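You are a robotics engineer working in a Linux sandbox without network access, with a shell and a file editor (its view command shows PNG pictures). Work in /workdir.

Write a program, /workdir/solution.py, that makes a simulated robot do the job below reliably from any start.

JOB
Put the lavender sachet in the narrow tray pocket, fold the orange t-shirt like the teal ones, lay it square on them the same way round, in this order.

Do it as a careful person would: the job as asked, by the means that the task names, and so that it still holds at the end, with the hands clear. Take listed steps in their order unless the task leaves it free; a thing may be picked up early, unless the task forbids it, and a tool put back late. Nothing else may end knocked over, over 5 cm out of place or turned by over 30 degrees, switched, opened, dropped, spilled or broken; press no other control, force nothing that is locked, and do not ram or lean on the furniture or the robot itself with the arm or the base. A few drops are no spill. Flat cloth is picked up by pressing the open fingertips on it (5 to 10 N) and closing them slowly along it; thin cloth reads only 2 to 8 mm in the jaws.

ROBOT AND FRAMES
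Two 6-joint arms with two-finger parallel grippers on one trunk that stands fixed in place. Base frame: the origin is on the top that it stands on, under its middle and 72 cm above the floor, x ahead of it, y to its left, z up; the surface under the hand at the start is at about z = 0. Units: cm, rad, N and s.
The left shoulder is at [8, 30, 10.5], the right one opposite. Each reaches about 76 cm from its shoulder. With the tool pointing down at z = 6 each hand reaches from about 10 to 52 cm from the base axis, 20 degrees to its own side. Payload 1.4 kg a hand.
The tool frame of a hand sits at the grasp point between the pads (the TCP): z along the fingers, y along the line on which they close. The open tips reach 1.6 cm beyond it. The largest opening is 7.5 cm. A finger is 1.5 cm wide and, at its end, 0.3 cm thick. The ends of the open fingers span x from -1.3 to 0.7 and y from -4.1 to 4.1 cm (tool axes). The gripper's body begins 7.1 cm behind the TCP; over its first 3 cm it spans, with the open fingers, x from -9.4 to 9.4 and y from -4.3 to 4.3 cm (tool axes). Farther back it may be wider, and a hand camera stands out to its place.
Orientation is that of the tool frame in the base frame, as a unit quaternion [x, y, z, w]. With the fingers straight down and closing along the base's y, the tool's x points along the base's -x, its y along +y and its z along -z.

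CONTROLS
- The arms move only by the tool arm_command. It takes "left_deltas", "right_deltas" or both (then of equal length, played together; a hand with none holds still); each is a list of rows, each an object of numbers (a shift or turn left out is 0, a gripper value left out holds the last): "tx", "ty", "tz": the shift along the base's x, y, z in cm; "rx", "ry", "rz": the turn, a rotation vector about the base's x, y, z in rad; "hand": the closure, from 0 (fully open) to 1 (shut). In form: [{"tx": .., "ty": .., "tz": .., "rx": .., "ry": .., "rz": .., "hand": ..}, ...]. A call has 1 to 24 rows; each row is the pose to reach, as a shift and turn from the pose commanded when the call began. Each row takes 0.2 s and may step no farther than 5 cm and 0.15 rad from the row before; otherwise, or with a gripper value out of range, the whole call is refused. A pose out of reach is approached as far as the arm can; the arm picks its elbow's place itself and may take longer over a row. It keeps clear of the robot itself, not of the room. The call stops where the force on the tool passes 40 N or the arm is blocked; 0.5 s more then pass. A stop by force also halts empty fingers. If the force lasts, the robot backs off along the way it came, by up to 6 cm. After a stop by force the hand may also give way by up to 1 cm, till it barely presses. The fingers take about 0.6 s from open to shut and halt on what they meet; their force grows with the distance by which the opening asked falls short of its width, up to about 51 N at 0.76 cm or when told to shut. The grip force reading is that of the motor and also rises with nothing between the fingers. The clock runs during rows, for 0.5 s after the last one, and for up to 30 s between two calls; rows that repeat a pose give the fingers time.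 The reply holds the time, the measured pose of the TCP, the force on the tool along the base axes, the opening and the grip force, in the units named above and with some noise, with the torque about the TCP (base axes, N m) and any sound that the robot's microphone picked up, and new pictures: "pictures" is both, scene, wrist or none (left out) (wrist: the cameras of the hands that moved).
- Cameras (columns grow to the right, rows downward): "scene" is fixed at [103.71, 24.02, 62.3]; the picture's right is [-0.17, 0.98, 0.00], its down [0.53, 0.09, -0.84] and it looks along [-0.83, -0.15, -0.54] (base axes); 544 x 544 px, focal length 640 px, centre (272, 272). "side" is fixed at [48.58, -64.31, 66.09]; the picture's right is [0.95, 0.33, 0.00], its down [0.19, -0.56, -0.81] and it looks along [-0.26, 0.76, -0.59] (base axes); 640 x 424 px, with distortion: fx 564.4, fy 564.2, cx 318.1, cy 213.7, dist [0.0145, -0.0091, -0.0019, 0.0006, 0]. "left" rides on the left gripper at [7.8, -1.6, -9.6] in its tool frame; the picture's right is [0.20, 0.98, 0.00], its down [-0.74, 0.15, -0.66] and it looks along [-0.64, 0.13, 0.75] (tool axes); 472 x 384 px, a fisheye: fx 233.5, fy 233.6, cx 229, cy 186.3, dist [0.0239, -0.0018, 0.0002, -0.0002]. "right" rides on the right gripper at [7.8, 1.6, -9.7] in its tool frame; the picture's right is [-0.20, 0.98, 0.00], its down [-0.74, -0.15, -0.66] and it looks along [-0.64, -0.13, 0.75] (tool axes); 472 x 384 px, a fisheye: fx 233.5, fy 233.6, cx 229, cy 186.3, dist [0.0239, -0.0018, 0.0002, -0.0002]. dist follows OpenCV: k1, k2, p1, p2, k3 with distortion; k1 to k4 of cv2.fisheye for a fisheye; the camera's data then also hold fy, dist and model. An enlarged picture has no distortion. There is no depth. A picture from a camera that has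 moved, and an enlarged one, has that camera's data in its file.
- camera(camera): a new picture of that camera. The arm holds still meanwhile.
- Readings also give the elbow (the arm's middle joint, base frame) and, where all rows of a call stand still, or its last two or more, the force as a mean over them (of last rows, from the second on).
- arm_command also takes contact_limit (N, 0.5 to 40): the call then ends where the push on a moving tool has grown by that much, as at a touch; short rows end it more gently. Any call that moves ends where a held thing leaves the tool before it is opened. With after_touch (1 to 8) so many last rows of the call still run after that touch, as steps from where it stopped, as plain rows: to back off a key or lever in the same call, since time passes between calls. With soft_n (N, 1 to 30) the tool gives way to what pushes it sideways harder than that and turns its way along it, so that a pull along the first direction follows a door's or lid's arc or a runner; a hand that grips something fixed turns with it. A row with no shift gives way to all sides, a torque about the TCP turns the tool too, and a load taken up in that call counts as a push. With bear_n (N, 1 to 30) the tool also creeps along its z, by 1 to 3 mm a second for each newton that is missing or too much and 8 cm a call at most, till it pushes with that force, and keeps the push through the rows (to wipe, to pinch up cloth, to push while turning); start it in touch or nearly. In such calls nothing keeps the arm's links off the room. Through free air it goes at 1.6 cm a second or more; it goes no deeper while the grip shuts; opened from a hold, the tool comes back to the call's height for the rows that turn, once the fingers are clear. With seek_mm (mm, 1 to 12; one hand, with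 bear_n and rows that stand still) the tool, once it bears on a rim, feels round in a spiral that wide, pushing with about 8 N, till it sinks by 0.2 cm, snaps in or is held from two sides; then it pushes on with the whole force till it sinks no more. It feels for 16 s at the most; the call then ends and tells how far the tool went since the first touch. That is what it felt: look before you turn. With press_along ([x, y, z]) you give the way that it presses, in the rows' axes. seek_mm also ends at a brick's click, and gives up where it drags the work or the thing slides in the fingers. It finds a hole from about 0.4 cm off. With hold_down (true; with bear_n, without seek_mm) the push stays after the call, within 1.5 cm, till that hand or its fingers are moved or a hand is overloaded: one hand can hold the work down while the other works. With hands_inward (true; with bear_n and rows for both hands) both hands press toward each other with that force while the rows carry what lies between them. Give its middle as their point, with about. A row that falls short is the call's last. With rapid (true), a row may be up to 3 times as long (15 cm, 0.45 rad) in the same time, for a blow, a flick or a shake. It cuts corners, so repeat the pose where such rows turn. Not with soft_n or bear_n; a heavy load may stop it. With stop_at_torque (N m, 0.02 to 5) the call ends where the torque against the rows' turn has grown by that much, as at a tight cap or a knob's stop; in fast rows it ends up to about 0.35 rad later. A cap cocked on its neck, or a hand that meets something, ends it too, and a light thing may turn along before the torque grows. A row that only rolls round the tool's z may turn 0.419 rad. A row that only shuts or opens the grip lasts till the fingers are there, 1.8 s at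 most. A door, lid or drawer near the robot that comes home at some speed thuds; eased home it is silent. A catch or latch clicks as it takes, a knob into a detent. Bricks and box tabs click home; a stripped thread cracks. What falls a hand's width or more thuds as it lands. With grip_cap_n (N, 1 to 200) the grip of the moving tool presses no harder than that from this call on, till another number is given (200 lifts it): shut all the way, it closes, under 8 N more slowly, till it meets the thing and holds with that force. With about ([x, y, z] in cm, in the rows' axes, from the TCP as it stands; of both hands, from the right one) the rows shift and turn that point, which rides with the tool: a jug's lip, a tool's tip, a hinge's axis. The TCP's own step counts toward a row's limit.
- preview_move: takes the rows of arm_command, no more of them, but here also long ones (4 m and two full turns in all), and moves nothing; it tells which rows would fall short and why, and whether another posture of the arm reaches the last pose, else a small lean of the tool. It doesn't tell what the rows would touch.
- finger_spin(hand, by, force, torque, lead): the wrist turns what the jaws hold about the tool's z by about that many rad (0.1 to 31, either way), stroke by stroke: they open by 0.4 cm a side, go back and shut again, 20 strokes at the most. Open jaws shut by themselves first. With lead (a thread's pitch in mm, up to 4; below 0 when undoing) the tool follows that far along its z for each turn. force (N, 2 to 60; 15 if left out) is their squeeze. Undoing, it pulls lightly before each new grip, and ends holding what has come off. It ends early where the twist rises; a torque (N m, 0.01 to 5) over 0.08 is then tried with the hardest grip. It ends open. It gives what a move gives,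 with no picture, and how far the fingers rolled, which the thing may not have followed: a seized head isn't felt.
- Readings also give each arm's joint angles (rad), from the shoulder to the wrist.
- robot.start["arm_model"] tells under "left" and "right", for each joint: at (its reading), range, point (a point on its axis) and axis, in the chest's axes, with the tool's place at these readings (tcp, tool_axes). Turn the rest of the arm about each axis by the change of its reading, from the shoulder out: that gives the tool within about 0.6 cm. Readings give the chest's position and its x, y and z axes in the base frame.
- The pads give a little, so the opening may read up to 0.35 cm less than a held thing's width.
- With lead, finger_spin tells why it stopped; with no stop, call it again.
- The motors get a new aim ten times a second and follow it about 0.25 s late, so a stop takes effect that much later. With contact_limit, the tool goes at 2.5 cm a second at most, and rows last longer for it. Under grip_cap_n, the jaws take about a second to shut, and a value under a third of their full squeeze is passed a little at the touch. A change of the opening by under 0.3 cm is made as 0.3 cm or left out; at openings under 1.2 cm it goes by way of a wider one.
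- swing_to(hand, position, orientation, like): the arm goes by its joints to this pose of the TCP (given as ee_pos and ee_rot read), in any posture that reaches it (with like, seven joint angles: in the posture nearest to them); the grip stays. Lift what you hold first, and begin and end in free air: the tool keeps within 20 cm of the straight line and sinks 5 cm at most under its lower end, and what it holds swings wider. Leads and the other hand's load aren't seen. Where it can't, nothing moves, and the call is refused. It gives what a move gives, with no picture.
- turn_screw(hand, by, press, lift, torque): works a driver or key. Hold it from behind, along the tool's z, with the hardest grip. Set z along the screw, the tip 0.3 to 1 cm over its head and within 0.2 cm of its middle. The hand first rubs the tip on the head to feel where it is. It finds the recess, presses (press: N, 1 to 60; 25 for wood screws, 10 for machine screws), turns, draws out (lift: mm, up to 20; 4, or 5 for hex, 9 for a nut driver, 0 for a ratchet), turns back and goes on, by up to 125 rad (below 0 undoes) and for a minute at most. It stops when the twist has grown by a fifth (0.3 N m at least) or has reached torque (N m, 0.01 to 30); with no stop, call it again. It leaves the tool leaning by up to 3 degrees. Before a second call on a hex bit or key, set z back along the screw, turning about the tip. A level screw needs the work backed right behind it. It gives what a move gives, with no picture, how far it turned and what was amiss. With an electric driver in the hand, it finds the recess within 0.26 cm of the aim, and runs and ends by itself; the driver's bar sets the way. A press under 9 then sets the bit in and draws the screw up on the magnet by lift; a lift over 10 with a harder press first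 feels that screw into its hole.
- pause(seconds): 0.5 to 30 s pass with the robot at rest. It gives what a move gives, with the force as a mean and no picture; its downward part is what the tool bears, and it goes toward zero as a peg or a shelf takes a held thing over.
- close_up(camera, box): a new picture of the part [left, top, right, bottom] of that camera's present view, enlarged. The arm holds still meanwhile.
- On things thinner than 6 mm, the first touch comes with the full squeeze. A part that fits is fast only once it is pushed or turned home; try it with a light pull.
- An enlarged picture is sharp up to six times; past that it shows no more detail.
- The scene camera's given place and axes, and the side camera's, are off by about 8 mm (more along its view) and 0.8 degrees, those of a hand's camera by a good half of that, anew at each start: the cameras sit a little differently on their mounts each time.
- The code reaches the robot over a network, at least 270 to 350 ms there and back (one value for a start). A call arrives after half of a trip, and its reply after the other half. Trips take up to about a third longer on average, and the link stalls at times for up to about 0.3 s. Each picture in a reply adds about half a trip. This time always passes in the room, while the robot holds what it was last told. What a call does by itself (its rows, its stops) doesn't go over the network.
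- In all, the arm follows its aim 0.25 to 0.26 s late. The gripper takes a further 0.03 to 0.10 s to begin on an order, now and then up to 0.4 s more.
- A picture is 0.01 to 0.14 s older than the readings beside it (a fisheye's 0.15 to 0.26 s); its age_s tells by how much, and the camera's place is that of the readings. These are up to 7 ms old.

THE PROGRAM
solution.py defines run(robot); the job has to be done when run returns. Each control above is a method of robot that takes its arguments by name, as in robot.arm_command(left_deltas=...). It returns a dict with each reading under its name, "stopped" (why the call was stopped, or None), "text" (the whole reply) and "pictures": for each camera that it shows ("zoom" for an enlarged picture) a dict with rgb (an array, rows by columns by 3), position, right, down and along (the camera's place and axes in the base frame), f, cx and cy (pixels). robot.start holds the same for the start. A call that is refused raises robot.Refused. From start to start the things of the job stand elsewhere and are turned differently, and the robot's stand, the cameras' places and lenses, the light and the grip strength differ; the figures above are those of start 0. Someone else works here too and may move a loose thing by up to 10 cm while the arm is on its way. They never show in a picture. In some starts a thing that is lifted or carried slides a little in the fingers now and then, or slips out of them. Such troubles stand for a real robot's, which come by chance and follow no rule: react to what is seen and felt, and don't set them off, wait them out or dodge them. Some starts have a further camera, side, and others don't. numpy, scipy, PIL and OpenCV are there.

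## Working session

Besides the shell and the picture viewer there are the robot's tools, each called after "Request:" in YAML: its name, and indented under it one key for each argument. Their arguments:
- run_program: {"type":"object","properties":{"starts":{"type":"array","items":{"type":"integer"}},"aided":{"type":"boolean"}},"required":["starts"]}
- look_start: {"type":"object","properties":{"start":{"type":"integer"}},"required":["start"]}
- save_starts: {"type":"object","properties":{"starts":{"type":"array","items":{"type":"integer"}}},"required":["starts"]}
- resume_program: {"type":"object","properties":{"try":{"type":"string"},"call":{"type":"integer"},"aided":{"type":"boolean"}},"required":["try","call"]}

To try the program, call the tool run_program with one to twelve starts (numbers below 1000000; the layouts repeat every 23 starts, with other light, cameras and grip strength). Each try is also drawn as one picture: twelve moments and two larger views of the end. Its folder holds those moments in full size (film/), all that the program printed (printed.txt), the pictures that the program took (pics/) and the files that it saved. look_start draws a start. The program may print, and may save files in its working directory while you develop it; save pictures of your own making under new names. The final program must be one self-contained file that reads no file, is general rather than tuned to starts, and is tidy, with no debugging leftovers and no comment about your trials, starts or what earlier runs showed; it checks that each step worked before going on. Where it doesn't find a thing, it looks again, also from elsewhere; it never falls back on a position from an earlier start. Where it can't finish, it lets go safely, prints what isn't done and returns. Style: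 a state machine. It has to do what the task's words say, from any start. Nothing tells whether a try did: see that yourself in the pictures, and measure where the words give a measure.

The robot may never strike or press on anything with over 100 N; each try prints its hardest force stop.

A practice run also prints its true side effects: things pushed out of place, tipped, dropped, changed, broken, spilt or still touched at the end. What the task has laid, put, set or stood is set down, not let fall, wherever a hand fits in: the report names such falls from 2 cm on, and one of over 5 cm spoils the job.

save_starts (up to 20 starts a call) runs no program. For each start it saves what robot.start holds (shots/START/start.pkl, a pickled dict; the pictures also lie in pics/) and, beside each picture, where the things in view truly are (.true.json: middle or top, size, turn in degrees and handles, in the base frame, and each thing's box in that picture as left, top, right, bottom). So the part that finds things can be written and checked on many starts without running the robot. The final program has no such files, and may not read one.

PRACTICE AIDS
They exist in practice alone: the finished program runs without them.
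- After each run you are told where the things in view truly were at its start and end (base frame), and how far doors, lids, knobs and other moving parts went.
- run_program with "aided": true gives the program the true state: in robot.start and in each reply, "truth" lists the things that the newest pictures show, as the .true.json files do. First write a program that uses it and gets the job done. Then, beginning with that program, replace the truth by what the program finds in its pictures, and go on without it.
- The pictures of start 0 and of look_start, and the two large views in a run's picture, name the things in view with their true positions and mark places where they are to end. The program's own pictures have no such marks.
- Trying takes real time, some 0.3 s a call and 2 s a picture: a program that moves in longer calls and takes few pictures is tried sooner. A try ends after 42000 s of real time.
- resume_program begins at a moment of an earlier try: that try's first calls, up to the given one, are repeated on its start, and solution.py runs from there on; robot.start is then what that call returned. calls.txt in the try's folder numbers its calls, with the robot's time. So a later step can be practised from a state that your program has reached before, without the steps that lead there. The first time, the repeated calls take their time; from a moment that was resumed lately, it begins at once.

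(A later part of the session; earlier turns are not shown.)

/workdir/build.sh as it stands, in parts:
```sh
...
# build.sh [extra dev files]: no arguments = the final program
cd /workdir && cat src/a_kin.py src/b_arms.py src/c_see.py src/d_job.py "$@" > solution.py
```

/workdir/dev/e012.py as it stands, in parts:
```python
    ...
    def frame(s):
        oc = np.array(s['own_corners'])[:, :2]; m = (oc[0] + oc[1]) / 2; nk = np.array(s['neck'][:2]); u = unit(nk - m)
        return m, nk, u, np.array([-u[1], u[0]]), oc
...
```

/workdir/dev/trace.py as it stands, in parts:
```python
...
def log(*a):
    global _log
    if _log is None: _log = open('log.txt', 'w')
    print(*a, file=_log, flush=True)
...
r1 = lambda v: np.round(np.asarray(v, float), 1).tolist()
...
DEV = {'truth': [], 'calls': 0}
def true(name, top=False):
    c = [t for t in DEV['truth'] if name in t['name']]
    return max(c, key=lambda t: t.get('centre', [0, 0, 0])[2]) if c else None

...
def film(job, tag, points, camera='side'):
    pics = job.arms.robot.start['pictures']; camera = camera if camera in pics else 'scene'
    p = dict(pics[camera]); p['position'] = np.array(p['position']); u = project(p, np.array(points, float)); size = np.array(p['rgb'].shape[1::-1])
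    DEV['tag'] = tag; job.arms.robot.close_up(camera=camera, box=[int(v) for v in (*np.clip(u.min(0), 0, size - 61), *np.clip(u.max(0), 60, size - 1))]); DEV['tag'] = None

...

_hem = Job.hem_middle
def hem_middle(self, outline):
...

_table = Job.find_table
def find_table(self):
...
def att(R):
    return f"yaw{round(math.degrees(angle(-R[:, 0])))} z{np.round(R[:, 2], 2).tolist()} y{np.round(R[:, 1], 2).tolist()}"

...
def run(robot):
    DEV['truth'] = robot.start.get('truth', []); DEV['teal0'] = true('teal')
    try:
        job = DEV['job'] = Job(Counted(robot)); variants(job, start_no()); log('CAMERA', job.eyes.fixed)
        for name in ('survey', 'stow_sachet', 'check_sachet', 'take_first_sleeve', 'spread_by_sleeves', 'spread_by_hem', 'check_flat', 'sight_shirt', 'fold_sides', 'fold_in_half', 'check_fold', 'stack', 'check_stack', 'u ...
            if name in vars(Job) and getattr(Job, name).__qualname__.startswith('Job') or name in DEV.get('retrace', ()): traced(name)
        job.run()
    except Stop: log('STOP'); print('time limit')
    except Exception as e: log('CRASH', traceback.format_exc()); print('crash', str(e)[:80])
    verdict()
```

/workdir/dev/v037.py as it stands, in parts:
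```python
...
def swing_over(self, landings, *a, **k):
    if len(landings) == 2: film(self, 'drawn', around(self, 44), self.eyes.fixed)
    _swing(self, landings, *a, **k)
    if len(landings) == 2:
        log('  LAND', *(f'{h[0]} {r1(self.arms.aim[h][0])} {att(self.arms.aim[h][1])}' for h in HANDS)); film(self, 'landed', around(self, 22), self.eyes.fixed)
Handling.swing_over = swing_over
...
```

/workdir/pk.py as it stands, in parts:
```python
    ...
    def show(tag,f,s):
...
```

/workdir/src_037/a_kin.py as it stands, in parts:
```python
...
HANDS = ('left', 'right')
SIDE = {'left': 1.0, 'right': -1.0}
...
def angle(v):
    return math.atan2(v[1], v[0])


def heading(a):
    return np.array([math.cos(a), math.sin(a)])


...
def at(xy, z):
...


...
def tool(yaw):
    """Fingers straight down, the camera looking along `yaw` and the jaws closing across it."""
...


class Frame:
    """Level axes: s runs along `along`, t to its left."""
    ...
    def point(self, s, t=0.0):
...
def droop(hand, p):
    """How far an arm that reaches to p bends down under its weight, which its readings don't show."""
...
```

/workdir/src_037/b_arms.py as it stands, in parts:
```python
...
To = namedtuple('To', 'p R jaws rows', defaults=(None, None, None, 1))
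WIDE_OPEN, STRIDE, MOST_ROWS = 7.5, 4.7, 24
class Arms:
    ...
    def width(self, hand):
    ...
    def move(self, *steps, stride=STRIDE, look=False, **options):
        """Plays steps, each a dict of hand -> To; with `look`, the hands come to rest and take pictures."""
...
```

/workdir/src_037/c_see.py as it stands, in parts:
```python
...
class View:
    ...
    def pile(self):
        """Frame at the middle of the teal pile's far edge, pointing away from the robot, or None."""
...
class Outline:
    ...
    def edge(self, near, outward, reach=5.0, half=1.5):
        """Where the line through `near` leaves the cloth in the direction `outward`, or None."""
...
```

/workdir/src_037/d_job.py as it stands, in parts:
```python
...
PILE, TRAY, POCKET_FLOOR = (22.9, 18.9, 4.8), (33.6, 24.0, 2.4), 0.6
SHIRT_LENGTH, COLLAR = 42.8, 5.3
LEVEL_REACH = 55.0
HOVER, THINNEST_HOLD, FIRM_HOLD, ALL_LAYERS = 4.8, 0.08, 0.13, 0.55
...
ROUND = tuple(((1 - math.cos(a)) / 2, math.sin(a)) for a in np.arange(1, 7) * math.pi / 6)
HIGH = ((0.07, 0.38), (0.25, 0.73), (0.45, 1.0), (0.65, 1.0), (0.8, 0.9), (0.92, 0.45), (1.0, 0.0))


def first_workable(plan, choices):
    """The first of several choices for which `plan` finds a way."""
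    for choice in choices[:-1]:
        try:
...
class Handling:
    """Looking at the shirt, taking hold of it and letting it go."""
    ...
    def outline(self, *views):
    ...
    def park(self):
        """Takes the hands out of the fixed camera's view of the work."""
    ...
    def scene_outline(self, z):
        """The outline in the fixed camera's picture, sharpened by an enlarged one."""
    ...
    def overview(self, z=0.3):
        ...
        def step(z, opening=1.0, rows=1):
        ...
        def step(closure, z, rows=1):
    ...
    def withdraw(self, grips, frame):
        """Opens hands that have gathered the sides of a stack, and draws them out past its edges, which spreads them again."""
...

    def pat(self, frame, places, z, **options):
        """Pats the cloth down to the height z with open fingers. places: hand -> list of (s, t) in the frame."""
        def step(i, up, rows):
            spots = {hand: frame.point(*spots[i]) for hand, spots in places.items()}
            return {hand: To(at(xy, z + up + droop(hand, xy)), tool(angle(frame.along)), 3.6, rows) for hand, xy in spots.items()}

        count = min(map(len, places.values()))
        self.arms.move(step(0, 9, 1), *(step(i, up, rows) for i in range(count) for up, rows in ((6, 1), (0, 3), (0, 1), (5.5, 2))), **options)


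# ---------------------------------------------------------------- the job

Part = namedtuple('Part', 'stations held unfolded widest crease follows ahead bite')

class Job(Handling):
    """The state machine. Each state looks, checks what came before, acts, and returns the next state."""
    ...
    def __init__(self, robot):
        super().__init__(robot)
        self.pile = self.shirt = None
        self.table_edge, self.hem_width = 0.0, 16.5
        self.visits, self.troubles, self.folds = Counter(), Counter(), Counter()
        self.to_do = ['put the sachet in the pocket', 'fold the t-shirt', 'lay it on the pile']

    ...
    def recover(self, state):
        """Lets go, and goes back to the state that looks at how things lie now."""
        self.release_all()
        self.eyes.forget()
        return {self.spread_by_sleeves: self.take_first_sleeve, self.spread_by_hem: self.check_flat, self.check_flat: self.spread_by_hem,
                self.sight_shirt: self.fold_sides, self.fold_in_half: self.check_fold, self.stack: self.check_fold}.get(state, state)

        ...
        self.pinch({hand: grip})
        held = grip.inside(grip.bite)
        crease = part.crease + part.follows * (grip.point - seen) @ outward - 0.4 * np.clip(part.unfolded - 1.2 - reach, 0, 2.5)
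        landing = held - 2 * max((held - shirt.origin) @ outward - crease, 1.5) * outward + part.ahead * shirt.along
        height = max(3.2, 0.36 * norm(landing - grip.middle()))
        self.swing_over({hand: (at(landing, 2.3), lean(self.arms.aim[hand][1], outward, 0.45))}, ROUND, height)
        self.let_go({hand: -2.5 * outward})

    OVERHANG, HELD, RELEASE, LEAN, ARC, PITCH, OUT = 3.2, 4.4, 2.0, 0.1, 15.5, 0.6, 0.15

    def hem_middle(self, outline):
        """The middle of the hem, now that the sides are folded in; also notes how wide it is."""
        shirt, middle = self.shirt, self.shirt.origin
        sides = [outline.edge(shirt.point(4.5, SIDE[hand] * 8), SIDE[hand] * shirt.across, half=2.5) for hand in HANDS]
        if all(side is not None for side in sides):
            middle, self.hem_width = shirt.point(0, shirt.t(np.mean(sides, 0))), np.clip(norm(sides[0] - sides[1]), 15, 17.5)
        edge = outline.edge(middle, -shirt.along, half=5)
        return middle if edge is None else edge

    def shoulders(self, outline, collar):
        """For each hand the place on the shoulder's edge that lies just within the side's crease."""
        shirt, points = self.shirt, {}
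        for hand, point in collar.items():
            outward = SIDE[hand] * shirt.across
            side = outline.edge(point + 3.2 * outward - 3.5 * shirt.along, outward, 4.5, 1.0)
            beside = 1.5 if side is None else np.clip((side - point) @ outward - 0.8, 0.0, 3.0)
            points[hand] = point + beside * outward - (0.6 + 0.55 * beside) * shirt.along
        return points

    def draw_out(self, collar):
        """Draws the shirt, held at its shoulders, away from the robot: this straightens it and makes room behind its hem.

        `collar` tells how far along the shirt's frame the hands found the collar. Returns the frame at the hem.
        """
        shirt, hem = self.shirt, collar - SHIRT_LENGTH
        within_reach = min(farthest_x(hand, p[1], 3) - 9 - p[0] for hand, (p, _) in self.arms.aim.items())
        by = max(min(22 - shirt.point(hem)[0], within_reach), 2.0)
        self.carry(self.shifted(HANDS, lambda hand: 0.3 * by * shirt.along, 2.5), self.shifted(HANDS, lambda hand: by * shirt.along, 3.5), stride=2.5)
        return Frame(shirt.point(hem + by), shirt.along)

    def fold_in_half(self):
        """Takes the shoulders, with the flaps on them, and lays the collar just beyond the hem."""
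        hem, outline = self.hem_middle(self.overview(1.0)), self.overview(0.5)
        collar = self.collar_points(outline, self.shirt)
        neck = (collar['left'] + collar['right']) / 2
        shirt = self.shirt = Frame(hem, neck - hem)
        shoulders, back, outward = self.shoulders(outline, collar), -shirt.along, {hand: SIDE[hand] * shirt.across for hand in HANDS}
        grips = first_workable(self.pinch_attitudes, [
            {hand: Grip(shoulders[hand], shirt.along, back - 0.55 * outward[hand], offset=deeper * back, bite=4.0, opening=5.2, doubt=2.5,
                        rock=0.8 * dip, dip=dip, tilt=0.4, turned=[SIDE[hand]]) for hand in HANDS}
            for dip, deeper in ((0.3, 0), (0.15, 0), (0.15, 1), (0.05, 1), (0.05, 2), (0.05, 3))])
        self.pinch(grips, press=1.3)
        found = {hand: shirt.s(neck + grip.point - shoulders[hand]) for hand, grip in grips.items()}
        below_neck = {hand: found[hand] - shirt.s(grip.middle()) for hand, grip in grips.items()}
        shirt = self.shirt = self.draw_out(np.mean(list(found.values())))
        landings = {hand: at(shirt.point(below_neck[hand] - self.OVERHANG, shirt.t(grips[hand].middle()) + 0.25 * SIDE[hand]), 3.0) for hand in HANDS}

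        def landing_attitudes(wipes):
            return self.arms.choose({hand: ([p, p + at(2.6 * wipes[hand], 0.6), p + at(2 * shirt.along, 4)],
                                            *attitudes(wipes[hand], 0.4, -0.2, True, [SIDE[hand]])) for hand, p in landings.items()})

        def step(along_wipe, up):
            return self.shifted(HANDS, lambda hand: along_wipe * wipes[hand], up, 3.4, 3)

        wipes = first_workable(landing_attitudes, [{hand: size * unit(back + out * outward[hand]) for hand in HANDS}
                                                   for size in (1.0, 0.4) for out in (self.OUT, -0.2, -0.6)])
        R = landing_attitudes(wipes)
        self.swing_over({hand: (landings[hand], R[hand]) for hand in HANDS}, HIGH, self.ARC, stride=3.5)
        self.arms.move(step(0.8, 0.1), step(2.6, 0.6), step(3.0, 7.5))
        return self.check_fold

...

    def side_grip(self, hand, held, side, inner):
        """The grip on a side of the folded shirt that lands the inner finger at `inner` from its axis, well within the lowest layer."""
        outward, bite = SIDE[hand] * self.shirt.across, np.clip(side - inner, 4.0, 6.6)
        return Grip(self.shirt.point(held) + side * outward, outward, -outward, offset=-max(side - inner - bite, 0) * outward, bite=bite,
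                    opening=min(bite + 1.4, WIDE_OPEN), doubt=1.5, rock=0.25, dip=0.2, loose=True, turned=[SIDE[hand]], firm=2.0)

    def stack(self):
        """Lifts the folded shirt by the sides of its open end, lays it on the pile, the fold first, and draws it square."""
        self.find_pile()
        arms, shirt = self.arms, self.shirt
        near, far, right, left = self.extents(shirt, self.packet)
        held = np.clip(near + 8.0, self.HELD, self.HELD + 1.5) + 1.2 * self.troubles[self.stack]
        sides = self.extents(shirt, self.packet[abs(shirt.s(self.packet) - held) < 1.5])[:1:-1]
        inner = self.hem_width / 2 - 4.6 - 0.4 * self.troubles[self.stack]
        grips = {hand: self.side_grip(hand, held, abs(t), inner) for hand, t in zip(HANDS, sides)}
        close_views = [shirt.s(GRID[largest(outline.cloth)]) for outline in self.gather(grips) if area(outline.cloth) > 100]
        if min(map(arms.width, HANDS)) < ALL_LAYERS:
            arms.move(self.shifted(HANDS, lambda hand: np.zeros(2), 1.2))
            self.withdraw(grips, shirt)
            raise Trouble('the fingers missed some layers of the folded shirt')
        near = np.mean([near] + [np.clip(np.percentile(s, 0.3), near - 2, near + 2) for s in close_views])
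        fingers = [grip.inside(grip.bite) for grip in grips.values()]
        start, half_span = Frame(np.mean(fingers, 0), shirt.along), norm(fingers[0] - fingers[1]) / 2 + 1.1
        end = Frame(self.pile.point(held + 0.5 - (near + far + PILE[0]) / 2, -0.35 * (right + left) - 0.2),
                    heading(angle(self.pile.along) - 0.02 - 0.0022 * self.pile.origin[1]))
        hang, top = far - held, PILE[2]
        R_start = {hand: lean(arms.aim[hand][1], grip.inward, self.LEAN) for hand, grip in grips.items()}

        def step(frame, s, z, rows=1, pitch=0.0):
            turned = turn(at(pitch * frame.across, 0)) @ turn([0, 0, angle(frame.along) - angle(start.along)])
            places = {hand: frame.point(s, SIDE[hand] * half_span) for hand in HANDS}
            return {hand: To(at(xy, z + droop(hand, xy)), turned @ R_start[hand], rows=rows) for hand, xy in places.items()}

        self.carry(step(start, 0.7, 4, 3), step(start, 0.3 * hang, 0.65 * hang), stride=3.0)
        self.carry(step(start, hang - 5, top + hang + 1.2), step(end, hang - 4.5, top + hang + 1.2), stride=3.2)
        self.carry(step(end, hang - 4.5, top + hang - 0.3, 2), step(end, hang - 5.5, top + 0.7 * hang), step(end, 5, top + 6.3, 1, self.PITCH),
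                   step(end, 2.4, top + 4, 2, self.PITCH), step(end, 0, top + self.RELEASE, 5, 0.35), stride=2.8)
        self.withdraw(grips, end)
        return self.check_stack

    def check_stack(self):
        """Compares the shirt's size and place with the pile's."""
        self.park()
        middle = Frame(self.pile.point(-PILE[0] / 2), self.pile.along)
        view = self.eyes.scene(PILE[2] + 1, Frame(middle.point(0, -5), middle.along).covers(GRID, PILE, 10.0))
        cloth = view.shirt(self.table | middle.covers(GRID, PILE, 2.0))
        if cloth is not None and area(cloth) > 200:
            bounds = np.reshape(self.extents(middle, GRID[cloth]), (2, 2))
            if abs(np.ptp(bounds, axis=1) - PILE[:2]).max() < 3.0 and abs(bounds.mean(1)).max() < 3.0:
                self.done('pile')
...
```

```bash
cd /workdir && cat src/a_kin.py src/b_arms.py
```

```text
"""Puts the sachet in the tray's pocket, then spreads, folds and stacks the t-shirt.

Lengths are in cm, angles in rad, and the position of a hand is that of its fingertips.
"""
import math
from collections import Counter, namedtuple

import cv2
import numpy as np
from scipy import ndimage
from scipy.spatial.transform import Rotation


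class Trouble(Exception):
    """A step did not go as planned."""


class Slipped(Trouble):
    """What a hand held has left its fingers."""


class Interrupted(Trouble):
    """The controller ended a move early, with nothing in the way."""


# ---------------------------------------------------------------- geometry

HANDS = ('left', 'right')
SIDE = {'left': 1.0, 'right': -1.0}
OTHER = {'left': 'right', 'right': 'left'}
DOWN = np.diag([-1.0, 1.0, -1.0])
UP = np.array([0.0, 0.0, 1.0])


def wrap(a):
    return (a + math.pi) % (2 * math.pi) - math.pi


def norm(v):
    return np.linalg.norm(v, axis=-1)


def unit(v):
    return np.asarray(v, float) / (norm(v) + 1e-9)


def angle(v):
    return math.atan2(v[1], v[0])


def heading(a):
    return np.array([math.cos(a), math.sin(a)])


def left_of(v):
    return np.array([-v[1], v[0]])


def at(xy, z):
    return np.array([xy[0], xy[1], z], float)


def turn(vector):
    return Rotation.from_rotvec(vector).as_matrix()


def turn_between(start, end):
    return Rotation.from_matrix(end @ start.T).as_rotvec()


def lean(R, toward, by):
    """R with the fingers swung toward a level direction."""
    return turn([by * toward[1], -by * toward[0], 0.0]) @ R


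def tool(yaw):
    """Fingers straight down, the camera looking along `yaw` and the jaws closing across it."""
    return turn([0, 0, yaw]) @ DOWN


class Frame:
    """Level axes: s runs along `along`, t to its left."""

    def __init__(self, origin, along):
        self.origin, self.along = np.asarray(origin, float), unit(along)
        self.across = left_of(self.along)

    def point(self, s, t=0.0):
        return self.origin + s * self.along + t * self.across

    def s(self, xy):
        return (xy - self.origin) @ self.along

    def t(self, xy):
        return (xy - self.origin) @ self.across

    def covers(self, xy, size, margin=0.0):
        return (abs(self.s(xy)) < size[0] / 2 + margin) & (abs(self.t(xy)) < size[1] / 2 + margin)


# ---------------------------------------------------------------- reach and clearance

BASE = {'left': np.array([6.0, 30.0]), 'right': np.array([6.0, -30.0])}
UPPER, FORE, BEND, WRIST, TOOL_Z, TOOL_X, TIP = 26.4, 25.22, 0.2402, 7.4, 18.23, 4.41, 1.6
Q_LOW = np.array([-2.4, -1.45, 0.3, -1.49, -1.45, -2.0])
Q_HIGH = np.array([2.4, 2.0, 2.8, 1.49, 1.45, 2.0])

# Spheres that cover the left arm: link, place in the link's axes, radius. The last two are its camera.
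SPHERES = np.array([
    (0, 0, 0, -8.5, 4.6), (0, 2.5, 0, 0.6, 4.7), (0, 7.9, 0, -4.1, 1.9),
    (1, 0, 0, 3.1, 5.1), (1, 0.6, 0, 8.7, 3.7), (1, 0, 0, 15, 3.6), (1, 0, 0, 20, 3.4), (1, 0, 0, 26.4, 4.3),
    (2, -4, 0, 5, 3.3), (2, -3, 0, 10, 3.3), (2, -2, 0, 15, 2.8), (2, -1, 0, 20, 2.6),
    (2, 0, 3, 25.2, 3), (2, 0, -3, 25.2, 3),
    (3, -4, 0, 2.5, 2.8), (3, -4.7, 0, 7.4, 2.8), (3, -8.5, 0, 7.6, 3), (4, 0, 0, 0.5, 3), (4, 0, 0, 4.2, 2.8),
    (5, 0, 2.6, -1.4, 0.7), (5, 0, -2.6, -1.4, 0.7), (5, -2.4, 3, -4.6, 1.4), (5, -2.4, -3, -4.6, 1.4),
    (5, -7.6, 2.9, -9.8, 2.1), (5, -7.6, -2.9, -9.8, 2.1), (5, -1.2, 3.3, -9.4, 2), (5, -1.2, -3.3, -9.4, 2),
    (5, 3.7, -1.1, -14.3, 1.3), (5, 7.7, -1.7, -12, 1.8)])
LINK, RADIUS = SPHERES[:, 0].astype(int), SPHERES[:, 4]
WHOLE_ARM, SHOULDER, GRIPPER, GRIPPER_BODY = slice(None), slice(0, 6), slice(-10, None), slice(-6, None)


def small_turns():
    """Rotations of growing size, finely spaced at first."""
    fine, coarse = (np.mgrid[-n:n + 1, -n:n + 1, -n:n + 1].reshape(3, -1).T * step for n, step in ((7, 0.035), (14, 0.11)))
    vectors = np.vstack([fine, coarse[norm(coarse) > 0.25]])
    return turn(vectors[np.argsort(norm(vectors), kind='stable')[:12000]])


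NUDGES = small_turns()


def azimuth(hand, p):
    return angle(np.asarray(p[:2]) - BASE[hand])


def droop(hand, p):
    """How far an arm that reaches to p bends down under its weight, which its readings don't show."""
    return 3.3e-4 * norm(p[:2] - BASE[hand]) ** 2


def off_base(hand, p):
    """The position nearest p that is far enough from the arm's base, and from the trunk, for a hand at that height."""
    for centre, least in ((BASE[hand], min(10.5 + 0.35 * p[2], 14.0)), (np.zeros(2), 11.0)):
        p = at(centre + unit(p[:2] - centre) * max(norm(p[:2] - centre), least), p[2])
    return p


def clear_of_base(y, by):
    """The least x at which a place at this y lies that far from the right arm's base."""
    return BASE['right'][0] + math.sqrt(max(by ** 2 - (y - BASE['right'][1]) ** 2, 0))


def farthest_x(hand, y, z):
    """How far ahead a hand gets at this y and z."""
    radius = 2.0 + math.sqrt(74.0 ** 2 - (z - 10.5) ** 2)
    return BASE[hand][0] + math.sqrt(radius ** 2 - (y - BASE[hand][1]) ** 2)


def joints(hand, p, R):
    """Joint angles for fingertip poses of any leading shape; zero where the wrist is over the base."""
    wrist = p - TOOL_Z * R[..., 2] - TOOL_X * R[..., 0]
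    offset, z = wrist[..., :2] - BASE[hand], R[..., 2]
    yaw, radius = np.arctan2(offset[..., 1], offset[..., 0]), norm(offset)
    c, s = np.cos(yaw), np.sin(yaw)
    side = np.arcsin(np.clip(c * z[..., 1] - s * z[..., 0], -1, 1))
    pitch = (np.arctan2(c * z[..., 0] + s * z[..., 1], z[..., 2]) + 1) % (2 * math.pi) - 1
    r, h = radius - WRIST * np.sin(pitch) - 2.0, wrist[..., 2] - WRIST * np.cos(pitch) - 10.5
    elbow = np.arccos(np.clip((r * r + h * h - UPPER ** 2 - FORE ** 2) / (2 * UPPER * FORE), -1, 1))
    shoulder = np.arctan2(r, h) - np.arctan2(FORE * np.sin(elbow), UPPER + FORE * np.cos(elbow))
    unrolled = np.stack([np.cos(pitch) * c, np.cos(pitch) * s, -np.sin(pitch)], -1)
    roll = np.arctan2(-(unrolled * R[..., 1]).sum(-1), (unrolled * R[..., 0]).sum(-1))
    return np.stack([yaw, shoulder, elbow, pitch - shoulder - elbow - BEND, side, roll], -1) * (radius > 3.0)[..., None]


def spheres(hand, p, R):
    """Centres of the spheres that cover an arm."""
    q = joints(hand, p, R)
    c, s, o = np.cos(q[..., 0]), np.sin(q[..., 0]), np.zeros_like(q[..., 0])
    out, left, up = np.stack([c, s, o], -1), np.stack([-s, c, o], -1), np.stack([o, o, o + 1], -1)

    def pitched(a):
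        cos, sin = np.cos(a)[..., None], np.sin(a)[..., None]
        return np.stack([cos * out - sin * up, left, sin * out + cos * up], -1)

    axes = [pitched(a) for a in (o, q[..., 1], q[..., 1:3].sum(-1), q[..., 1:4].sum(-1) + BEND)]
    axes += [np.stack([axes[3][..., 0], np.cross(R[..., 2], axes[3][..., 0]), R[..., 2]], -1), R + 0 * axes[0]]
    origins = [at(BASE[hand], 10.5) + 0 * out]
    for step in (2 * out, UPPER * axes[1][..., 2], FORE * axes[2][..., 2], WRIST * axes[3][..., 2]):
        origins.append(origins[-1] + step)
    origins.append(p + 0 * out)
    local = SPHERES[:, 1:4].copy()
    local[-2:, 1] *= SIDE[hand]
    return np.stack(origins, -2)[..., LINK, :] + (np.stack(axes, -3)[..., LINK, :, :] @ local[..., None])[..., 0]


def gap(a, b, part_a=WHOLE_ARM, part_b=WHOLE_ARM):
    """Least distance between two sets of spheres."""
    a, b = a[..., part_a, :], b[..., part_b, :]
    squared = (a * a).sum(-1)[..., :, None] + (b * b).sum(-1)[..., None, :] - 2 * a @ np.swapaxes(b, -1, -2)
    return (np.sqrt(np.maximum(squared, 0)) - RADIUS[part_a, None] - RADIUS[part_b]).min((-1, -2))


def attitudes(inward, tilt=0.0, dip=0.0, loose=False, turned=(-1, 1), firm=1.0):
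    """Orientations that close about along `inward`, each with a cost.

    The hand leans across its jaws by about `tilt`, and along them by `dip`, which lowers the outer finger; if `loose`, by about that.
    `turned` lists the sides (+1: left of `inward`) to which its camera may look.
    """
    swerves = [0, -0.12, 0.12, -0.25, 0.25, -0.45, 0.45, -0.7, 0.7, -1.0, 1.0]
    dips = dip + np.arange(-1.0, 0.7, 0.2) if loose else [dip]
    swerve, side, t, d = (v.ravel() for v in np.meshgrid(swerves, turned, np.arange(-0.8, 0.81, 0.1), dips))
    yaw = angle(inward) + swerve + side * math.pi / 2
    R = Rotation.from_euler('ZXY', np.c_[yaw, -side * d, -t]).as_matrix() @ DOWN
    cost = firm * abs(swerve) + 0.8 * abs(t - tilt) + 1.5 * np.maximum(-t, 0) * (not loose) + 1.5 * abs(d - dip)
    return R, cost


class Space:
    """Tells which hand poses are within reach and clear of the robot, the table, what stands on it and a wall beside it."""

    def __init__(self):
        self.blocks, self.wall = [], np.inf

    def height(self, xy):
        z = np.zeros(xy.shape[:-1])
        for frame, size in self.blocks:
            z = np.maximum(z, size[2] * frame.covers(xy, size, 1.5))
        return z

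    def allows(self, hand, p, R, margin=0.0, other=None):
        q = joints(hand, p, R)
        ok = ((q > Q_LOW + margin) & (q < Q_HIGH - margin)).all(-1)
        if ok.any():
            c = spheres(hand, np.broadcast_to(p, R.shape[:-1])[ok], R[ok])
            body, pole = c[:, GRIPPER_BODY], np.where(c[..., 2] - RADIUS < 10, 6.0, 3.5)
            clear = gap(c, c, GRIPPER, SHOULDER) > 1.3 + 15 * margin
            clear &= ((norm(c[..., :2]) - RADIUS > pole) & (c[..., 1] + RADIUS < self.wall)).all(-1)
            clear &= (body[..., 2] - RADIUS[GRIPPER_BODY] > self.height(body[..., :2]) + 0.3).all(-1)
            if other is not None:
                clear &= gap(c, other[ok] if other.ndim == 3 else other) > 1.2 + 15 * margin
            ok[ok] = clear
        return ok

    def fit(self, hand, p, R, margin=0.0, other=None):
        """An allowed orientation near R: leant outward if that helps, else turned any way."""
        leant = turn(np.arange(0, 2.2, 0.025)[:, None] * at(-left_of(heading(azimuth(hand, p))), 0)) @ R
        q = joints(hand, p, leant)
        R = leant[((q > Q_LOW + margin) & (q < Q_HIGH - margin))[:, 1:4].all(-1).argmax()]
        for nudges in np.split(NUDGES, [1, 100, 500, 1500, 3500, 7000]):
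            ok = self.allows(hand, p, nudges @ R, margin, other)
            if ok.any():
                return nudges[ok.argmax()] @ R
        raise Trouble(f'the {hand} hand cannot reach {np.round(p, 1)}')

    def choose(self, wishes, other=None):
        """The cheapest orientations that suit one or both hands. wishes: hand -> (positions, orientations, costs)."""
        options = {}
        for hand, (positions, R, cost) in wishes.items():
            cost = cost + 0.05 * abs(joints(hand, positions[0], R)[:, 5])
            for p in positions:
                ok = self.allows(hand, p, R, 0.03, other)
                R, cost = R[ok], cost[ok]
                if not len(R):
                    raise Trouble(f'the {hand} hand cannot work at {np.round(p, 1)}')
            order = np.argsort(cost)
            order = np.r_[order[:50], order[50::1 + len(order) // 60]]
            options[hand] = R[order], cost[order], spheres(hand, positions[0], R[order])
        if len(options) == 1:
            return {hand: R[0] for hand, (R, _, _) in options.items()}
        (R_left, cost_left, left), (R_right, cost_right, right) = options['left'], options['right']
        room = gap(left[:, None], right[None])
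        total = np.where(room > 1.8, cost_left[:, None] + cost_right + 0.15 * np.maximum(3.5 - room, 0), np.inf)
        i, j = np.unravel_index(total.argmin(), total.shape)
        if np.isinf(total[i, j]):
            raise Trouble("the hands are in each other's way")
        return {'left': R_left[i], 'right': R_right[j]}


# ---------------------------------------------------------------- motion

# One hand's goal in a step: what is None stays as it is, and the step takes at least `rows` rows.
To = namedtuple('To', 'p R jaws rows', defaults=(None, None, None, 1))
WIDE_OPEN, STRIDE, MOST_ROWS = 7.5, 4.7, 24


class Arms:
    """Moves the fingertips along straight lines, turning the hands where they must to stay clear."""

    def __init__(self, robot):
        self.robot, self.reading, self.space = robot, dict(robot.start, pictures=dict(robot.start['pictures'])), Space()
        self.aim = {hand: self.pose(hand) for hand in HANDS}
        self.jaws = {hand: self.width(hand) for hand in HANDS}

    def pose(self, hand):
        R = Rotation.from_quat(self.reading[hand + '_ee_rot']).as_matrix()
        return np.array(self.reading[hand + '_ee_pos'], float) + TIP * R[:, 2], R

    def width(self, hand):
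        return self.reading[hand + '_grip_width']

    def choose(self, wishes):
        resting = [spheres(hand, *self.aim[hand]) for hand in HANDS if hand not in wishes]
        return self.space.choose(wishes, *resting)

    def move(self, *steps, stride=STRIDE, look=False, **options):
        """Plays steps, each a dict of hand -> To; with `look`, the hands come to rest and take pictures."""
        rows = self.plan(steps, stride)
        if look:
            rows = {hand: poses + poses[-1:] * 2 for hand, poses in rows.items()}
        done, count = 0, max(map(len, rows.values()))
        while done < count:
            part = {hand: poses[done:done + MOST_ROWS] for hand, poses in rows.items()}
            try:
                self.send(part, options | ({'pictures': 'wrist'} if look and done + MOST_ROWS >= count else {}))
                done += MOST_ROWS
            except Interrupted:
                distances = sum(norm(np.array([row[0] for row in poses]) - self.aim[hand][0]) for hand, poses in part.items())
                done += max(distances.argmin(), 1)

    def plan(self, steps, stride=STRIDE):
        hands = [hand for hand in HANDS if any(hand in step for step in steps)]
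        rows = {hand: [(*self.aim[hand], self.jaws[hand])] for hand in hands}
        for step in steps:
            start = {hand: To(*rows[hand][-1]) for hand in hands}
            goal = {hand: To(*(a if b is None else b for a, b in zip(start[hand], step.get(hand, To())))) for hand in hands}
            ends = {hand: (np.array([goal[hand].p], float), np.array([goal[hand].R])) for hand in hands}
            self.make_feasible(ends, 0.02)
            shift = {hand: ends[hand][0][0] - start[hand].p for hand in hands}
            spin = {hand: turn_between(start[hand].R, ends[hand][1][0]) for hand in hands}
            n = math.ceil(max(max(goal[hand].rows, norm(shift[hand]) / stride, norm(spin[hand]) / 0.14) for hand in hands))
            f = np.arange(1, n + 1)[:, None] / n
            line = {hand: (start[hand].p + f * shift[hand], turn(f * spin[hand]) @ start[hand].R) for hand in hands}
            self.make_feasible(line, 0.0)
            for hand in hands:
                rows[hand] += zip(*line[hand], start[hand].jaws + f[:, 0] * (goal[hand].jaws - start[hand].jaws))
        return self.subdivided(rows)

    def make_feasible(self, poses, margin):
        """Turns the hands in rows of poses as far as needed; the arm that reaches less far gives way."""
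        order = sorted(poses, key=lambda hand: -norm(poses[hand][0][-1, :2] - BASE[hand]))
        second = OTHER[order[0]]
        other = spheres(second, *poses.get(second, self.aim[second]))
        if second in poses:
            other[:, SHOULDER.stop - 1:, 2] = 1000.0
        for hand in order:
            ps, Rs = poses[hand]
            for i in np.nonzero(~self.space.allows(hand, ps, Rs, margin, other))[0]:
                Rs[i] = self.space.fit(hand, ps[i], Rs[i], margin, other[i] if other.ndim == 3 else other)
            other = spheres(hand, ps, Rs)

    @staticmethod
    def subdivided(rows):
        """Splits rows that turn farther than the robot accepts."""
        out = {hand: [] for hand in rows}
        for i in range(1, max(map(len, rows.values()))):
            spin = {hand: turn_between(poses[i - 1][1], poses[i][1]) for hand, poses in rows.items()}
            n = max(1, *(math.ceil(norm(v) / 0.148) for v in spin.values()))
            for hand, poses in rows.items():
                (p0, R0, jaws0), (p1, _, jaws1) = poses[i - 1:i + 1]
                for f in np.arange(1, n + 1) / n:
                    out[hand].append((p0 + f * (p1 - p0), turn(f * spin[hand]) @ R0, jaws0 + f * (jaws1 - jaws0)))
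        return out

    def send(self, rows, options):
        deltas = {}
        for hand, poses in rows.items():
            p0, R0 = self.aim[hand]
            values = [(*(p - p0 - TIP * (R - R0)[:, 2]), *turn_between(R0, R), np.clip(1 - jaws / WIDE_OPEN, 0, 1))
                      for p, R, jaws in poses]
            deltas[hand + '_deltas'] = [dict(zip(('tx', 'ty', 'tz', 'rx', 'ry', 'rz', 'hand'), map(float, v))) for v in values]
        try:
            reply = self.robot.arm_command(**deltas, **options)
            fault = reply['stopped'] or ('a hand fell short' if 'out of reach' in reply['text'] else None)
        except self.robot.Refused as refusal:
            reply, fault = self.robot.pause(seconds=0.5), str(refusal)
        self.reading.update(reply, pictures=dict(reply.get('pictures') or {}))
        for hand, poses in rows.items():
            if fault:
                gripping = self.jaws[hand] == poses[-1][2] == 0 or self.width(hand) < 1.2
                self.aim[hand], self.jaws[hand] = self.pose(hand), 0.0 if gripping else self.width(hand)
            else:
                self.aim[hand], self.jaws[hand] = poses[-1][:2], poses[-1][2]
        if fault:
            raise (Slipped if 'left the tool' in fault else Interrupted if 'broke the call off' in fault else Trouble)(fault)
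```

```bash
cd /workdir && cat lat.py; python lat.py 031 032 036 037 | tail -48
```

```text
"""lateral placement regression"""
exec(open('/workdir/pk2.py').read().split("if __name__")[0])
rows=[]
for d in sorted(sum((glob.glob(f'runs/{r}_start*') for r in sys.argv[1:]),[])):
    try:
        L=open(d+'/log.txt').read().splitlines(); E=json.loads([l for l in L if l.startswith('END')][-1][4:])
        ii=[k for k,l in enumerate(L) if l.startswith('STATE stack')]
        if len(ii)!=1 or any(l.startswith('TROUBLE stack') for l in L): continue
        i=ii[-1]; fr=eval(L[i].split('frame')[1]); S=Frame(fr[:2],heading(math.radians(fr[2])))
        t=max((t for t in E if 'teal' in t['name']),key=lambda t:t['centre'][2]); P=Frame(t['centre'][:2],heading(math.radians(t['yaw']-90)))
        st=stages(d); ta=[x for x in st if x[0]=='check_fold'][-1][1]; a=geo(S,ta); tb=[x for x in st if x[0]=='end'][0][1]; b=geo(P,tb)
        ex=[eval(l.split('extents')[1]) for l in L[i:] if 'extents' in l]
        G=[(eval(re.search(r'GRIP \w+ (\[.*?\])',l)[1]),eval(re.search(r'moved (\[.*?\])',l)[1])) for l in L[i:] if 'GRIP' in l][:2]
        W=[l for l in L[i:] if l.startswith('[') and 'l cmd' in l and 'r cmd' in l and re.search(r'w[01]\.\d+ r',l)][:5]
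        H=lambda l,f,k='at':np.array([[f.s(np.array(eval(p))[:2]),f.t(np.array(eval(p))[:2])] for p in re.findall(k+r'(\[.*?\])',l)])
        h0,h1,c1=H(W[0],S),H(W[-1],P),H(W[-1],P,'cmd')
        pe=re.search(r's (\S+) t (\S+) yaw (\S+)',[l for l in L if 'PILE err' in l][-1])
        rows.append(dict(d=d[5:],whole=(ex[0][2]+ex[0][3])/2,held=(ex[1][2]+ex[1][3])/2,corr=np.mean([np.array(m)@S.across for _,m in G]),h0=h0[:,1].mean(),h1=h1[:,1].mean(),c1=c1[:,1].mean(),
            pt=float(pe[2]),pyaw=float(pe[3]),py=P.origin[1],tft=a['ft'],tnt=a['nt'],tc=S.t(np.array(ta['centre'][:2])),ft=b['ft'],nt=b['nt'],c=P.t(np.array(tb['centre'][:2])),w=b['w'],tw=a['w'],
            sw=ex[0][3]-ex[0][2], far=b['far'],neck=b['neck'],seen_near=ex[0][0],seen_far=ex[0][1],tfar=a['far'],tneck=a['neck'],h0s=h0[:,0].mean(),h1s=h1[:,0].mean(),ps=float(pe[1]),
            lc=max(b['fr'][0,1],b['nr'][0,1]),rc=min(b['fr'][1,1],b['nr'][1,1]),ax=b['ax'],tax=a['ax'],yaw=b['yaw'],tyaw=a['yaw']))
    except Exception as e: pass
D={k:np.array([r[k] for r in rows]) for k in rows[0]}
def fit(y,*xs):
    Y=eval(y,{},D); X=np.c_[np.ones(len(Y)),np.array([eval(x,{},D) for x in xs]).reshape(len(xs),len(Y)).T]; c=np.linalg.lstsq(X,Y,rcond=None)[0]; r=Y-X@c; s=r.std(ddof=X.shape[1]); se=s*np.sqrt(np.diag(np.linalg.inv(X.T@X)))
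    print(f'{y}: mean {Y.mean():.2f} sd {Y.std():.2f} -> {s:.2f} |',*(f'{n} {v:.2f}±{e:.2f}' for n,v,e in zip(('1',)+xs,c,se)))
if __name__=='__main__':
    print(len(rows))
    fit('(lc+rc)/2','whole','held','corr','pt','py-30'); fit('c','whole','held','corr','pt','py-30'); fit('ft','whole','held','corr','pt','py-30'); fit('nt','whole','held','corr','pt','py-30')
    fit('(lc+rc)/2-h1','whole','held','corr'); fit('(lc+rc)/2-h1','tc-h0'); fit('ft-h1','tft-h0'); fit('h1+(whole+held)/2','pt','py-30'); fit('tc-h0','whole','held','corr'); fit('tft-h0','whole','held','corr')
    fit('ax','tax','pyaw','py-30'); fit('yaw','tyaw','pyaw','py-30'); fit('w','tw'); fit('w','sw'); fit('pt'); fit('whole'); fit('held'); fit('corr')
33
(lc+rc)/2: mean -0.02 sd 0.71 -> 0.62 | 1 0.20±0.13 whole -0.12±0.33 held -0.10±0.29 corr -0.33±0.42 pt 1.30±0.41 py-30 0.01±0.02
c: mean -0.21 sd 0.59 -> 0.56 | 1 -0.07±0.12 whole -0.48±0.30 held 0.17±0.26 corr -0.23±0.38 pt 0.79±0.36 py-30 0.00±0.02
ft: mean -0.00 sd 0.78 -> 0.67 | 1 0.25±0.14 whole -0.21±0.36 held -0.06±0.32 corr -0.41±0.45 pt 1.49±0.44 py-30 0.01±0.02
nt: mean -0.62 sd 0.92 -> 0.94 | 1 -0.52±0.20 whole -0.58±0.50 held 0.43±0.44 corr -0.19±0.63 pt 0.80±0.61 py-30 -0.02±0.03
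(lc+rc)/2-h1: mean 11.54 sd 15.84 -> 16.80 | 1 11.87±3.07 whole -1.35±8.61 held -1.08±7.45 corr -0.92±9.96
(lc+rc)/2-h1: mean 11.54 sd 15.84 -> 15.90 | 1 11.65±2.77 tc-h0 -3.88±2.93
ft-h1: mean 11.56 sd 15.80 -> 15.98 | 1 11.97±2.81 tft-h0 -2.91±2.58
h1+(whole+held)/2: mean -11.45 sd 16.10 -> 16.76 | 1 -10.54±3.23 pt 6.48±9.79 py-30 0.09±0.39
tc-h0: mean 0.03 sd 0.95 -> 0.51 | 1 0.00±0.09 whole 0.30±0.26 held 0.51±0.23 corr -1.18±0.30
tft-h0: mean 0.14 sd 1.08 -> 0.58 | 1 0.09±0.11 whole 0.74±0.30 held 0.33±0.26 corr -1.03±0.34
ax: mean 1.78 sd 2.80 -> 2.24 | 1 0.41±0.61 tax 0.66±0.16 pyaw 0.65±0.57 py-30 0.02±0.06
yaw: mean 0.65 sd 3.35 -> 2.87 | 1 -0.06±0.79 tyaw 0.19±0.20 pyaw 0.77±0.71 py-30 -0.19±0.07
w: mean 18.23 sd 1.33 -> 0.71 | 1 1.40±1.84 tw 0.92±0.10
w: mean 18.23 sd 1.33 -> 1.17 | 1 4.03±4.17 sw 0.73±0.21
pt: mean -0.13 sd 0.32 -> 0.32 | 1 -0.13±0.06
whole: mean 0.10 sd 0.70 -> 0.71 | 1 0.10±0.12
held: mean 0.13 sd 0.81 -> 0.82 | 1 0.13±0.14
corr: mean 0.06 sd 0.32 -> 0.32 | 1 0.06±0.06
```

```bash
cd /workdir && python - <<'E'
s=open('src/d_job.py').read()
def rep(a,b):
    global s
    assert s.count(a)==1,(s.count(a),a); s=s.replace(a,b)
rep("""    OVERHANG, HELD, RELEASE, LEAN, ARC, PITCH, OUT = 3.2, 4.4, 2.0, 0.1, 15.5, 0.6, 0.15

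""","")
rep("SHIRT_LENGTH, COLLAR = 42.8, 5.3\n","SHIRT_LENGTH, COLLAR, OVERHANG = 42.8, 5.3, 3.2\n")
rep("self.OVERHANG","OVERHANG")
rep("(self.OUT, -0.2, -0.6)","(0.15, -0.2, -0.6)")
rep("HIGH, self.ARC,","HIGH, 15.5,")
rep("grip.inward, self.LEAN)","grip.inward, 0.1)")
rep("""step(end, 5, top + 6.3, 1, self.PITCH),
                   step(end, 2.4, top + 4, 2, self.PITCH), step(end, 0, top + self.RELEASE, 5, 0.35), stride=2.8)""",
"""step(end, 5, top + 6.3, 1, 0.6),
                   step(end, 2.4, top + 4, 2, 0.6), step(end, 0, top + 2, 5, 0.35), stride=2.8)""")
a=s.index("    def hem_middle(self"); b=s.index("    def shoulders(self")
s=s[:a]+'''    def hem_offset(self, outline, frame):
        """How far the hem's middle lies left of a frame's axis, now that the sides are folded in. Notes its width if both sides show."""
        sides = {hand: outline.edge(frame.point(4.5, SIDE[hand] * 8), SIDE[hand] * frame.across, half=2.5) for hand in HANDS}
        sides = {hand: frame.t(side) for hand, side in sides.items() if side is not None}
        if len(sides) == 2:
            self.hem_width = sides['left'] - sides['right']
        return np.clip(np.mean([t - SIDE[hand] * self.hem_width / 2 for hand, t in sides.items()] or [0.0]), -3.0, 3.0)

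'''+s[b:]
rep("""        return Frame(shirt.point(hem + by), shirt.along)
""","""        drawn = Frame(shirt.point(hem + by), shirt.along)
        middle = drawn.point(0, self.hem_offset(self.scene_outline(1.0), drawn))
        return Frame(middle, drawn.point(SHIRT_LENGTH) - middle)
""")
rep("""        hem, outline = self.hem_middle(self.overview(1.0)), self.overview(0.5)
""","""        hem, outline = self.shirt.point(0, self.hem_offset(self.overview(1.0), self.shirt)), self.overview(0.5)
""")
rep("""        shirt = self.shirt = self.draw_out(np.mean(list(found.values())))
        landings = {hand: at(shirt.point(below_neck[hand] - OVERHANG, shirt.t(grips[hand].middle()) + 0.25 * SIDE[hand]), 3.0) for hand in HANDS}
""","""        beside = {hand: shirt.t(grip.middle()) + 0.25 * SIDE[hand] for hand, grip in grips.items()}
        shirt = self.shirt = self.draw_out(np.mean(list(found.values())))
        landings = {hand: at(shirt.point(below_neck[hand] - OVERHANG, beside[hand]), 3.0) for hand in HANDS}
""")
rep("""    def side_grip(self, hand, held, side, inner):
        \"\"\"The grip on a side of the folded shirt that lands the inner finger at `inner` from its axis, well within the lowest layer.\"\"\"
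""","""    def side_grip(self, hand, held, side):
        \"\"\"The grip on a side of the folded shirt whose inner finger lands well within the lowest layer; after a miss, farther in.\"\"\"
        inner = np.clip(self.hem_width, 15, 17.5) / 2 - 4.6 - 1.2 * min(self.misses[hand], 2)
""")
rep("doubt=1.5, rock=0.25","doubt=3.0, rock=0.25")
rep("""        held = np.clip(near + 8.0, self.HELD, self.HELD + 1.5) + 1.2 * self.troubles[self.stack]
""","""        held = np.clip(near + 8.0, 4.4, 5.9) + 0.8 * self.troubles[self.stack]
""")
rep("""        inner = self.hem_width / 2 - 4.6 - 0.4 * self.troubles[self.stack]
        grips = {hand: self.side_grip(hand, held, abs(t), inner) for hand, t in zip(HANDS, sides)}
""","""        grips = {hand: self.side_grip(hand, held, abs(t)) for hand, t in zip(HANDS, sides)}
""")
rep("""        if min(map(arms.width, HANDS)) < ALL_LAYERS:
""","""        missed = [hand for hand in HANDS if arms.width(hand) < ALL_LAYERS]
        if missed:
            self.misses.update(missed)
""")
rep("self.visits, self.troubles, self.folds = Counter(), Counter(), Counter()","self.visits, self.troubles, self.folds, self.misses = Counter(), Counter(), Counter(), Counter()")
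rep("-0.35 * (right + left) - 0.2)","-0.35 * (right + left))")
rep("""        self.withdraw(grips, end)
        return self.check_stack
""","""        self.withdraw(grips, end)
        return self.smooth

    def smooth(self):
        \"\"\"Pats the shirt flat on the pile, then nudges in the corners of its fold, which tend to flare.\"\"\"
        self.park()
        middle = Frame(self.pile.point(-PILE[0] / 2), self.pile.along)
        self.pat(middle, PATS, PILE[2] + 0.5)
        for side in (1, -1):
            self.nudge(middle, (9.0, 6.0), side * (PILE[1] / 2 - 0.8), PILE[2] + 1.0)
        return self.check_stack
""")
a=s.index("    def pat(self"); b=s.index("\n\n# ---------------------------------------------------------------- the job")
s=s[:a]+'''    @staticmethod
    def touch(frame, s, t, z, jaws, rows=1):
        """A step that brings the left fingertips, pointing down, to a place in a frame."""
        xy = frame.point(s, t)
        return {'left': To(at(xy, z + droop('left', xy)), tool(angle(frame.along)), jaws, rows)}

    def pat(self, frame, places, z):
        """Pats the cloth down to the height z with open fingers, at places (s, t) in a frame."""
        stroke = (6, 1), (0, 3), (0, 1), (5.5, 2)
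        self.arms.move(self.touch(frame, *places[0], z + 9, 3.6),
                       *(self.touch(frame, *place, z + up, 3.6, rows) for place in places for up, rows in stroke))

    def nudge(self, frame, stations, t, z):
        """Pushes in the cloth that reaches out beyond t at these stations along a frame, with the fingertips at the height z."""
        outside = t + 5.2 * np.sign(t)
        stroke = (outside, 2), (t, 4), (t, 1), (outside, 2)
        self.arms.move(self.touch(frame, stations[0], outside, z + 6, 0.6),
                       *(self.touch(frame, s, across, z, 0.6, rows) for s in stations for across, rows in stroke),
                       self.touch(frame, stations[-1], outside, z + 6, 0.6, 2))
'''+s[b:]
rep("""(0.92, 0.45), (1.0, 0.0))
""","""(0.92, 0.45), (1.0, 0.0))

# Where the folded shirt is patted, from the middle of the pile: from its fold toward its collar, then once more.
PATS = ((7.5, 5), (7.5, 0), (7.5, -5), (3.5, -5), (3.5, 5), (-0.5, 5), (-0.5, -5), (-4.5, -5), (-4.5, 5),
        (1.5, 0), (5.5, 4), (5.5, -4), (8.5, -5.5), (8.5, 5.5))
""")
rep("""self.sight_shirt: self.fold_sides, self.fold_in_half: self.check_fold, self.stack: self.check_fold}.get(state, state)""",
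"""self.sight_shirt: self.fold_sides, self.fold_in_half: self.check_fold, self.stack: self.check_fold,
                self.smooth: self.check_stack}.get(state, state)""")
open('src/d_job.py','w').write(s)

s=open('dev/trace.py').read()
a=s.index("_hem = Job.hem_middle"); b=s.index("_table = Job.find_table")
s=s[:a]+'''_hem = Job.hem_offset
def hem_offset(self, outline, frame):
    t = _hem(self, outline, frame); s = true('orange'); err = ''
    if s:
        c = np.array(s['corners'])[:, :2]; c = c[np.argsort(frame.s(c))[:2]]; err = f'true {r1(np.sort(frame.t(c)))}'
    log('  HEM', r1([0, t]), 'width', r1(self.hem_width), err); return t
Job.hem_offset = hem_offset

'''+s[b:]
s=s.replace("'stack', 'check_stack', 'unfold'","'stack', 'smooth', 'check_stack'")
open('dev/trace.py','w').write(s)
E
cat > dev/v038.py <<'E'

def around(job, far): return [at(job.shirt.point(s, t), z) for s in (-8, far) for t in (-12, 12) for z in (0, 8)]
_draw = Job.draw_out
def draw_out(self, collar):
    before = self.shirt; DEV['tag'] = 'drawn'; f = _draw(self, collar); DEV['tag'] = None
    log('  DRAW by', r1(before.s(f.origin) - collar + SHIRT_LENGTH), 'hem', r1(f.origin), *(f'{h[0]} {r1(self.arms.aim[h][0])} {att(self.arms.aim[h][1])}' for h in HANDS)); return f
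Job.draw_out = draw_out

def report(tag):
    t, s, t0 = true('teal'), true('orange'), DEV['teal0']; f = Frame(t['centre'][:2], heading(math.radians(t['yaw'] - 90))); q = np.array(s['corners'] + [s['neck']])[:, :2]
    log('RESULT', tag, 's', r1(f.s(q)), 't', r1(f.t(q)), 'top', s['top_z'], 'cz', s['centre'][2], 'teal', r1(np.array(t['centre']) - t0['centre'])[:2], round(t['yaw'] - t0['yaw']))
def picture(job, tag):
    mid = Frame(job.pile.point(-11.5), job.pile.along)
    film(job, tag, [at(mid.point(a, b), z) for a in (-15, 15) for b in (-13, 13) for z in (2, 11)], job.eyes.fixed); report(tag)

_pat = Handling.pat
def pat(self, *a):
    picture(self, 'laid'); _pat(self, *a); picture(self, 'patted')
Handling.pat = pat

_check_stack = Job.check_stack
def check_stack(self):
    DEV['tag'] = 'end'; _check_stack(self); DEV['tag'] = None; picture(self, 'tucked')
    self.arms.move({'left': To(at(self.pile.point(-11.5, 1), 20), tool(angle(self.pile.along) - 1.5), WIDE_OPEN)}, look=True); report('end')
Job.check_stack = check_stack
DEV['retrace'] = ('check_stack',)
LIMIT = 420
E
./build.sh dev/trace.py dev/v038.py; time OMP_NUM_THREADS=1 python dev/mock2.py 2>&1 | tail -30
```

```text
0 sim 255 cpu 13 piled {} Done.
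1 sim 256 cpu 12 piled {} Done.
2 sim 257 cpu 12 piled {} Done.
3 sim 256 cpu 11 piled {} Done.
4 sim 258 cpu 12 piled {} Done.
5 sim 255 cpu 11 piled {} Done.
6 sim 260 cpu 11 piled {} Done.
7 sim 258 cpu 13 piled {} Done.
8 sim 258 cpu 12 piled {} Done.
9 sim 258 cpu 13 piled {} Done.
10 sim 256 cpu 12 piled {} Done.
11 sim 255 cpu 12 piled {} Done.
12 sim 257 cpu 11 piled {} Done.
13 sim 260 cpu 12 piled {} Done.
14 sim 256 cpu 12 piled {} Done.
15 sim 263 cpu 12 piled {} Done.
16 sim 256 cpu 12 piled {} Done.
17 sim 259 cpu 12 piled {} Done.
18 sim 255 cpu 13 piled {} Done.
19 sim 258 cpu 13 piled {} Done.
20 sim 258 cpu 13 piled {} Done.
21 sim 263 cpu 13 piled {} Done.
22 sim 254 cpu 14 piled {} Done.
real	2m26.657s
user	4m16.611s
sys	0m21.535s
```

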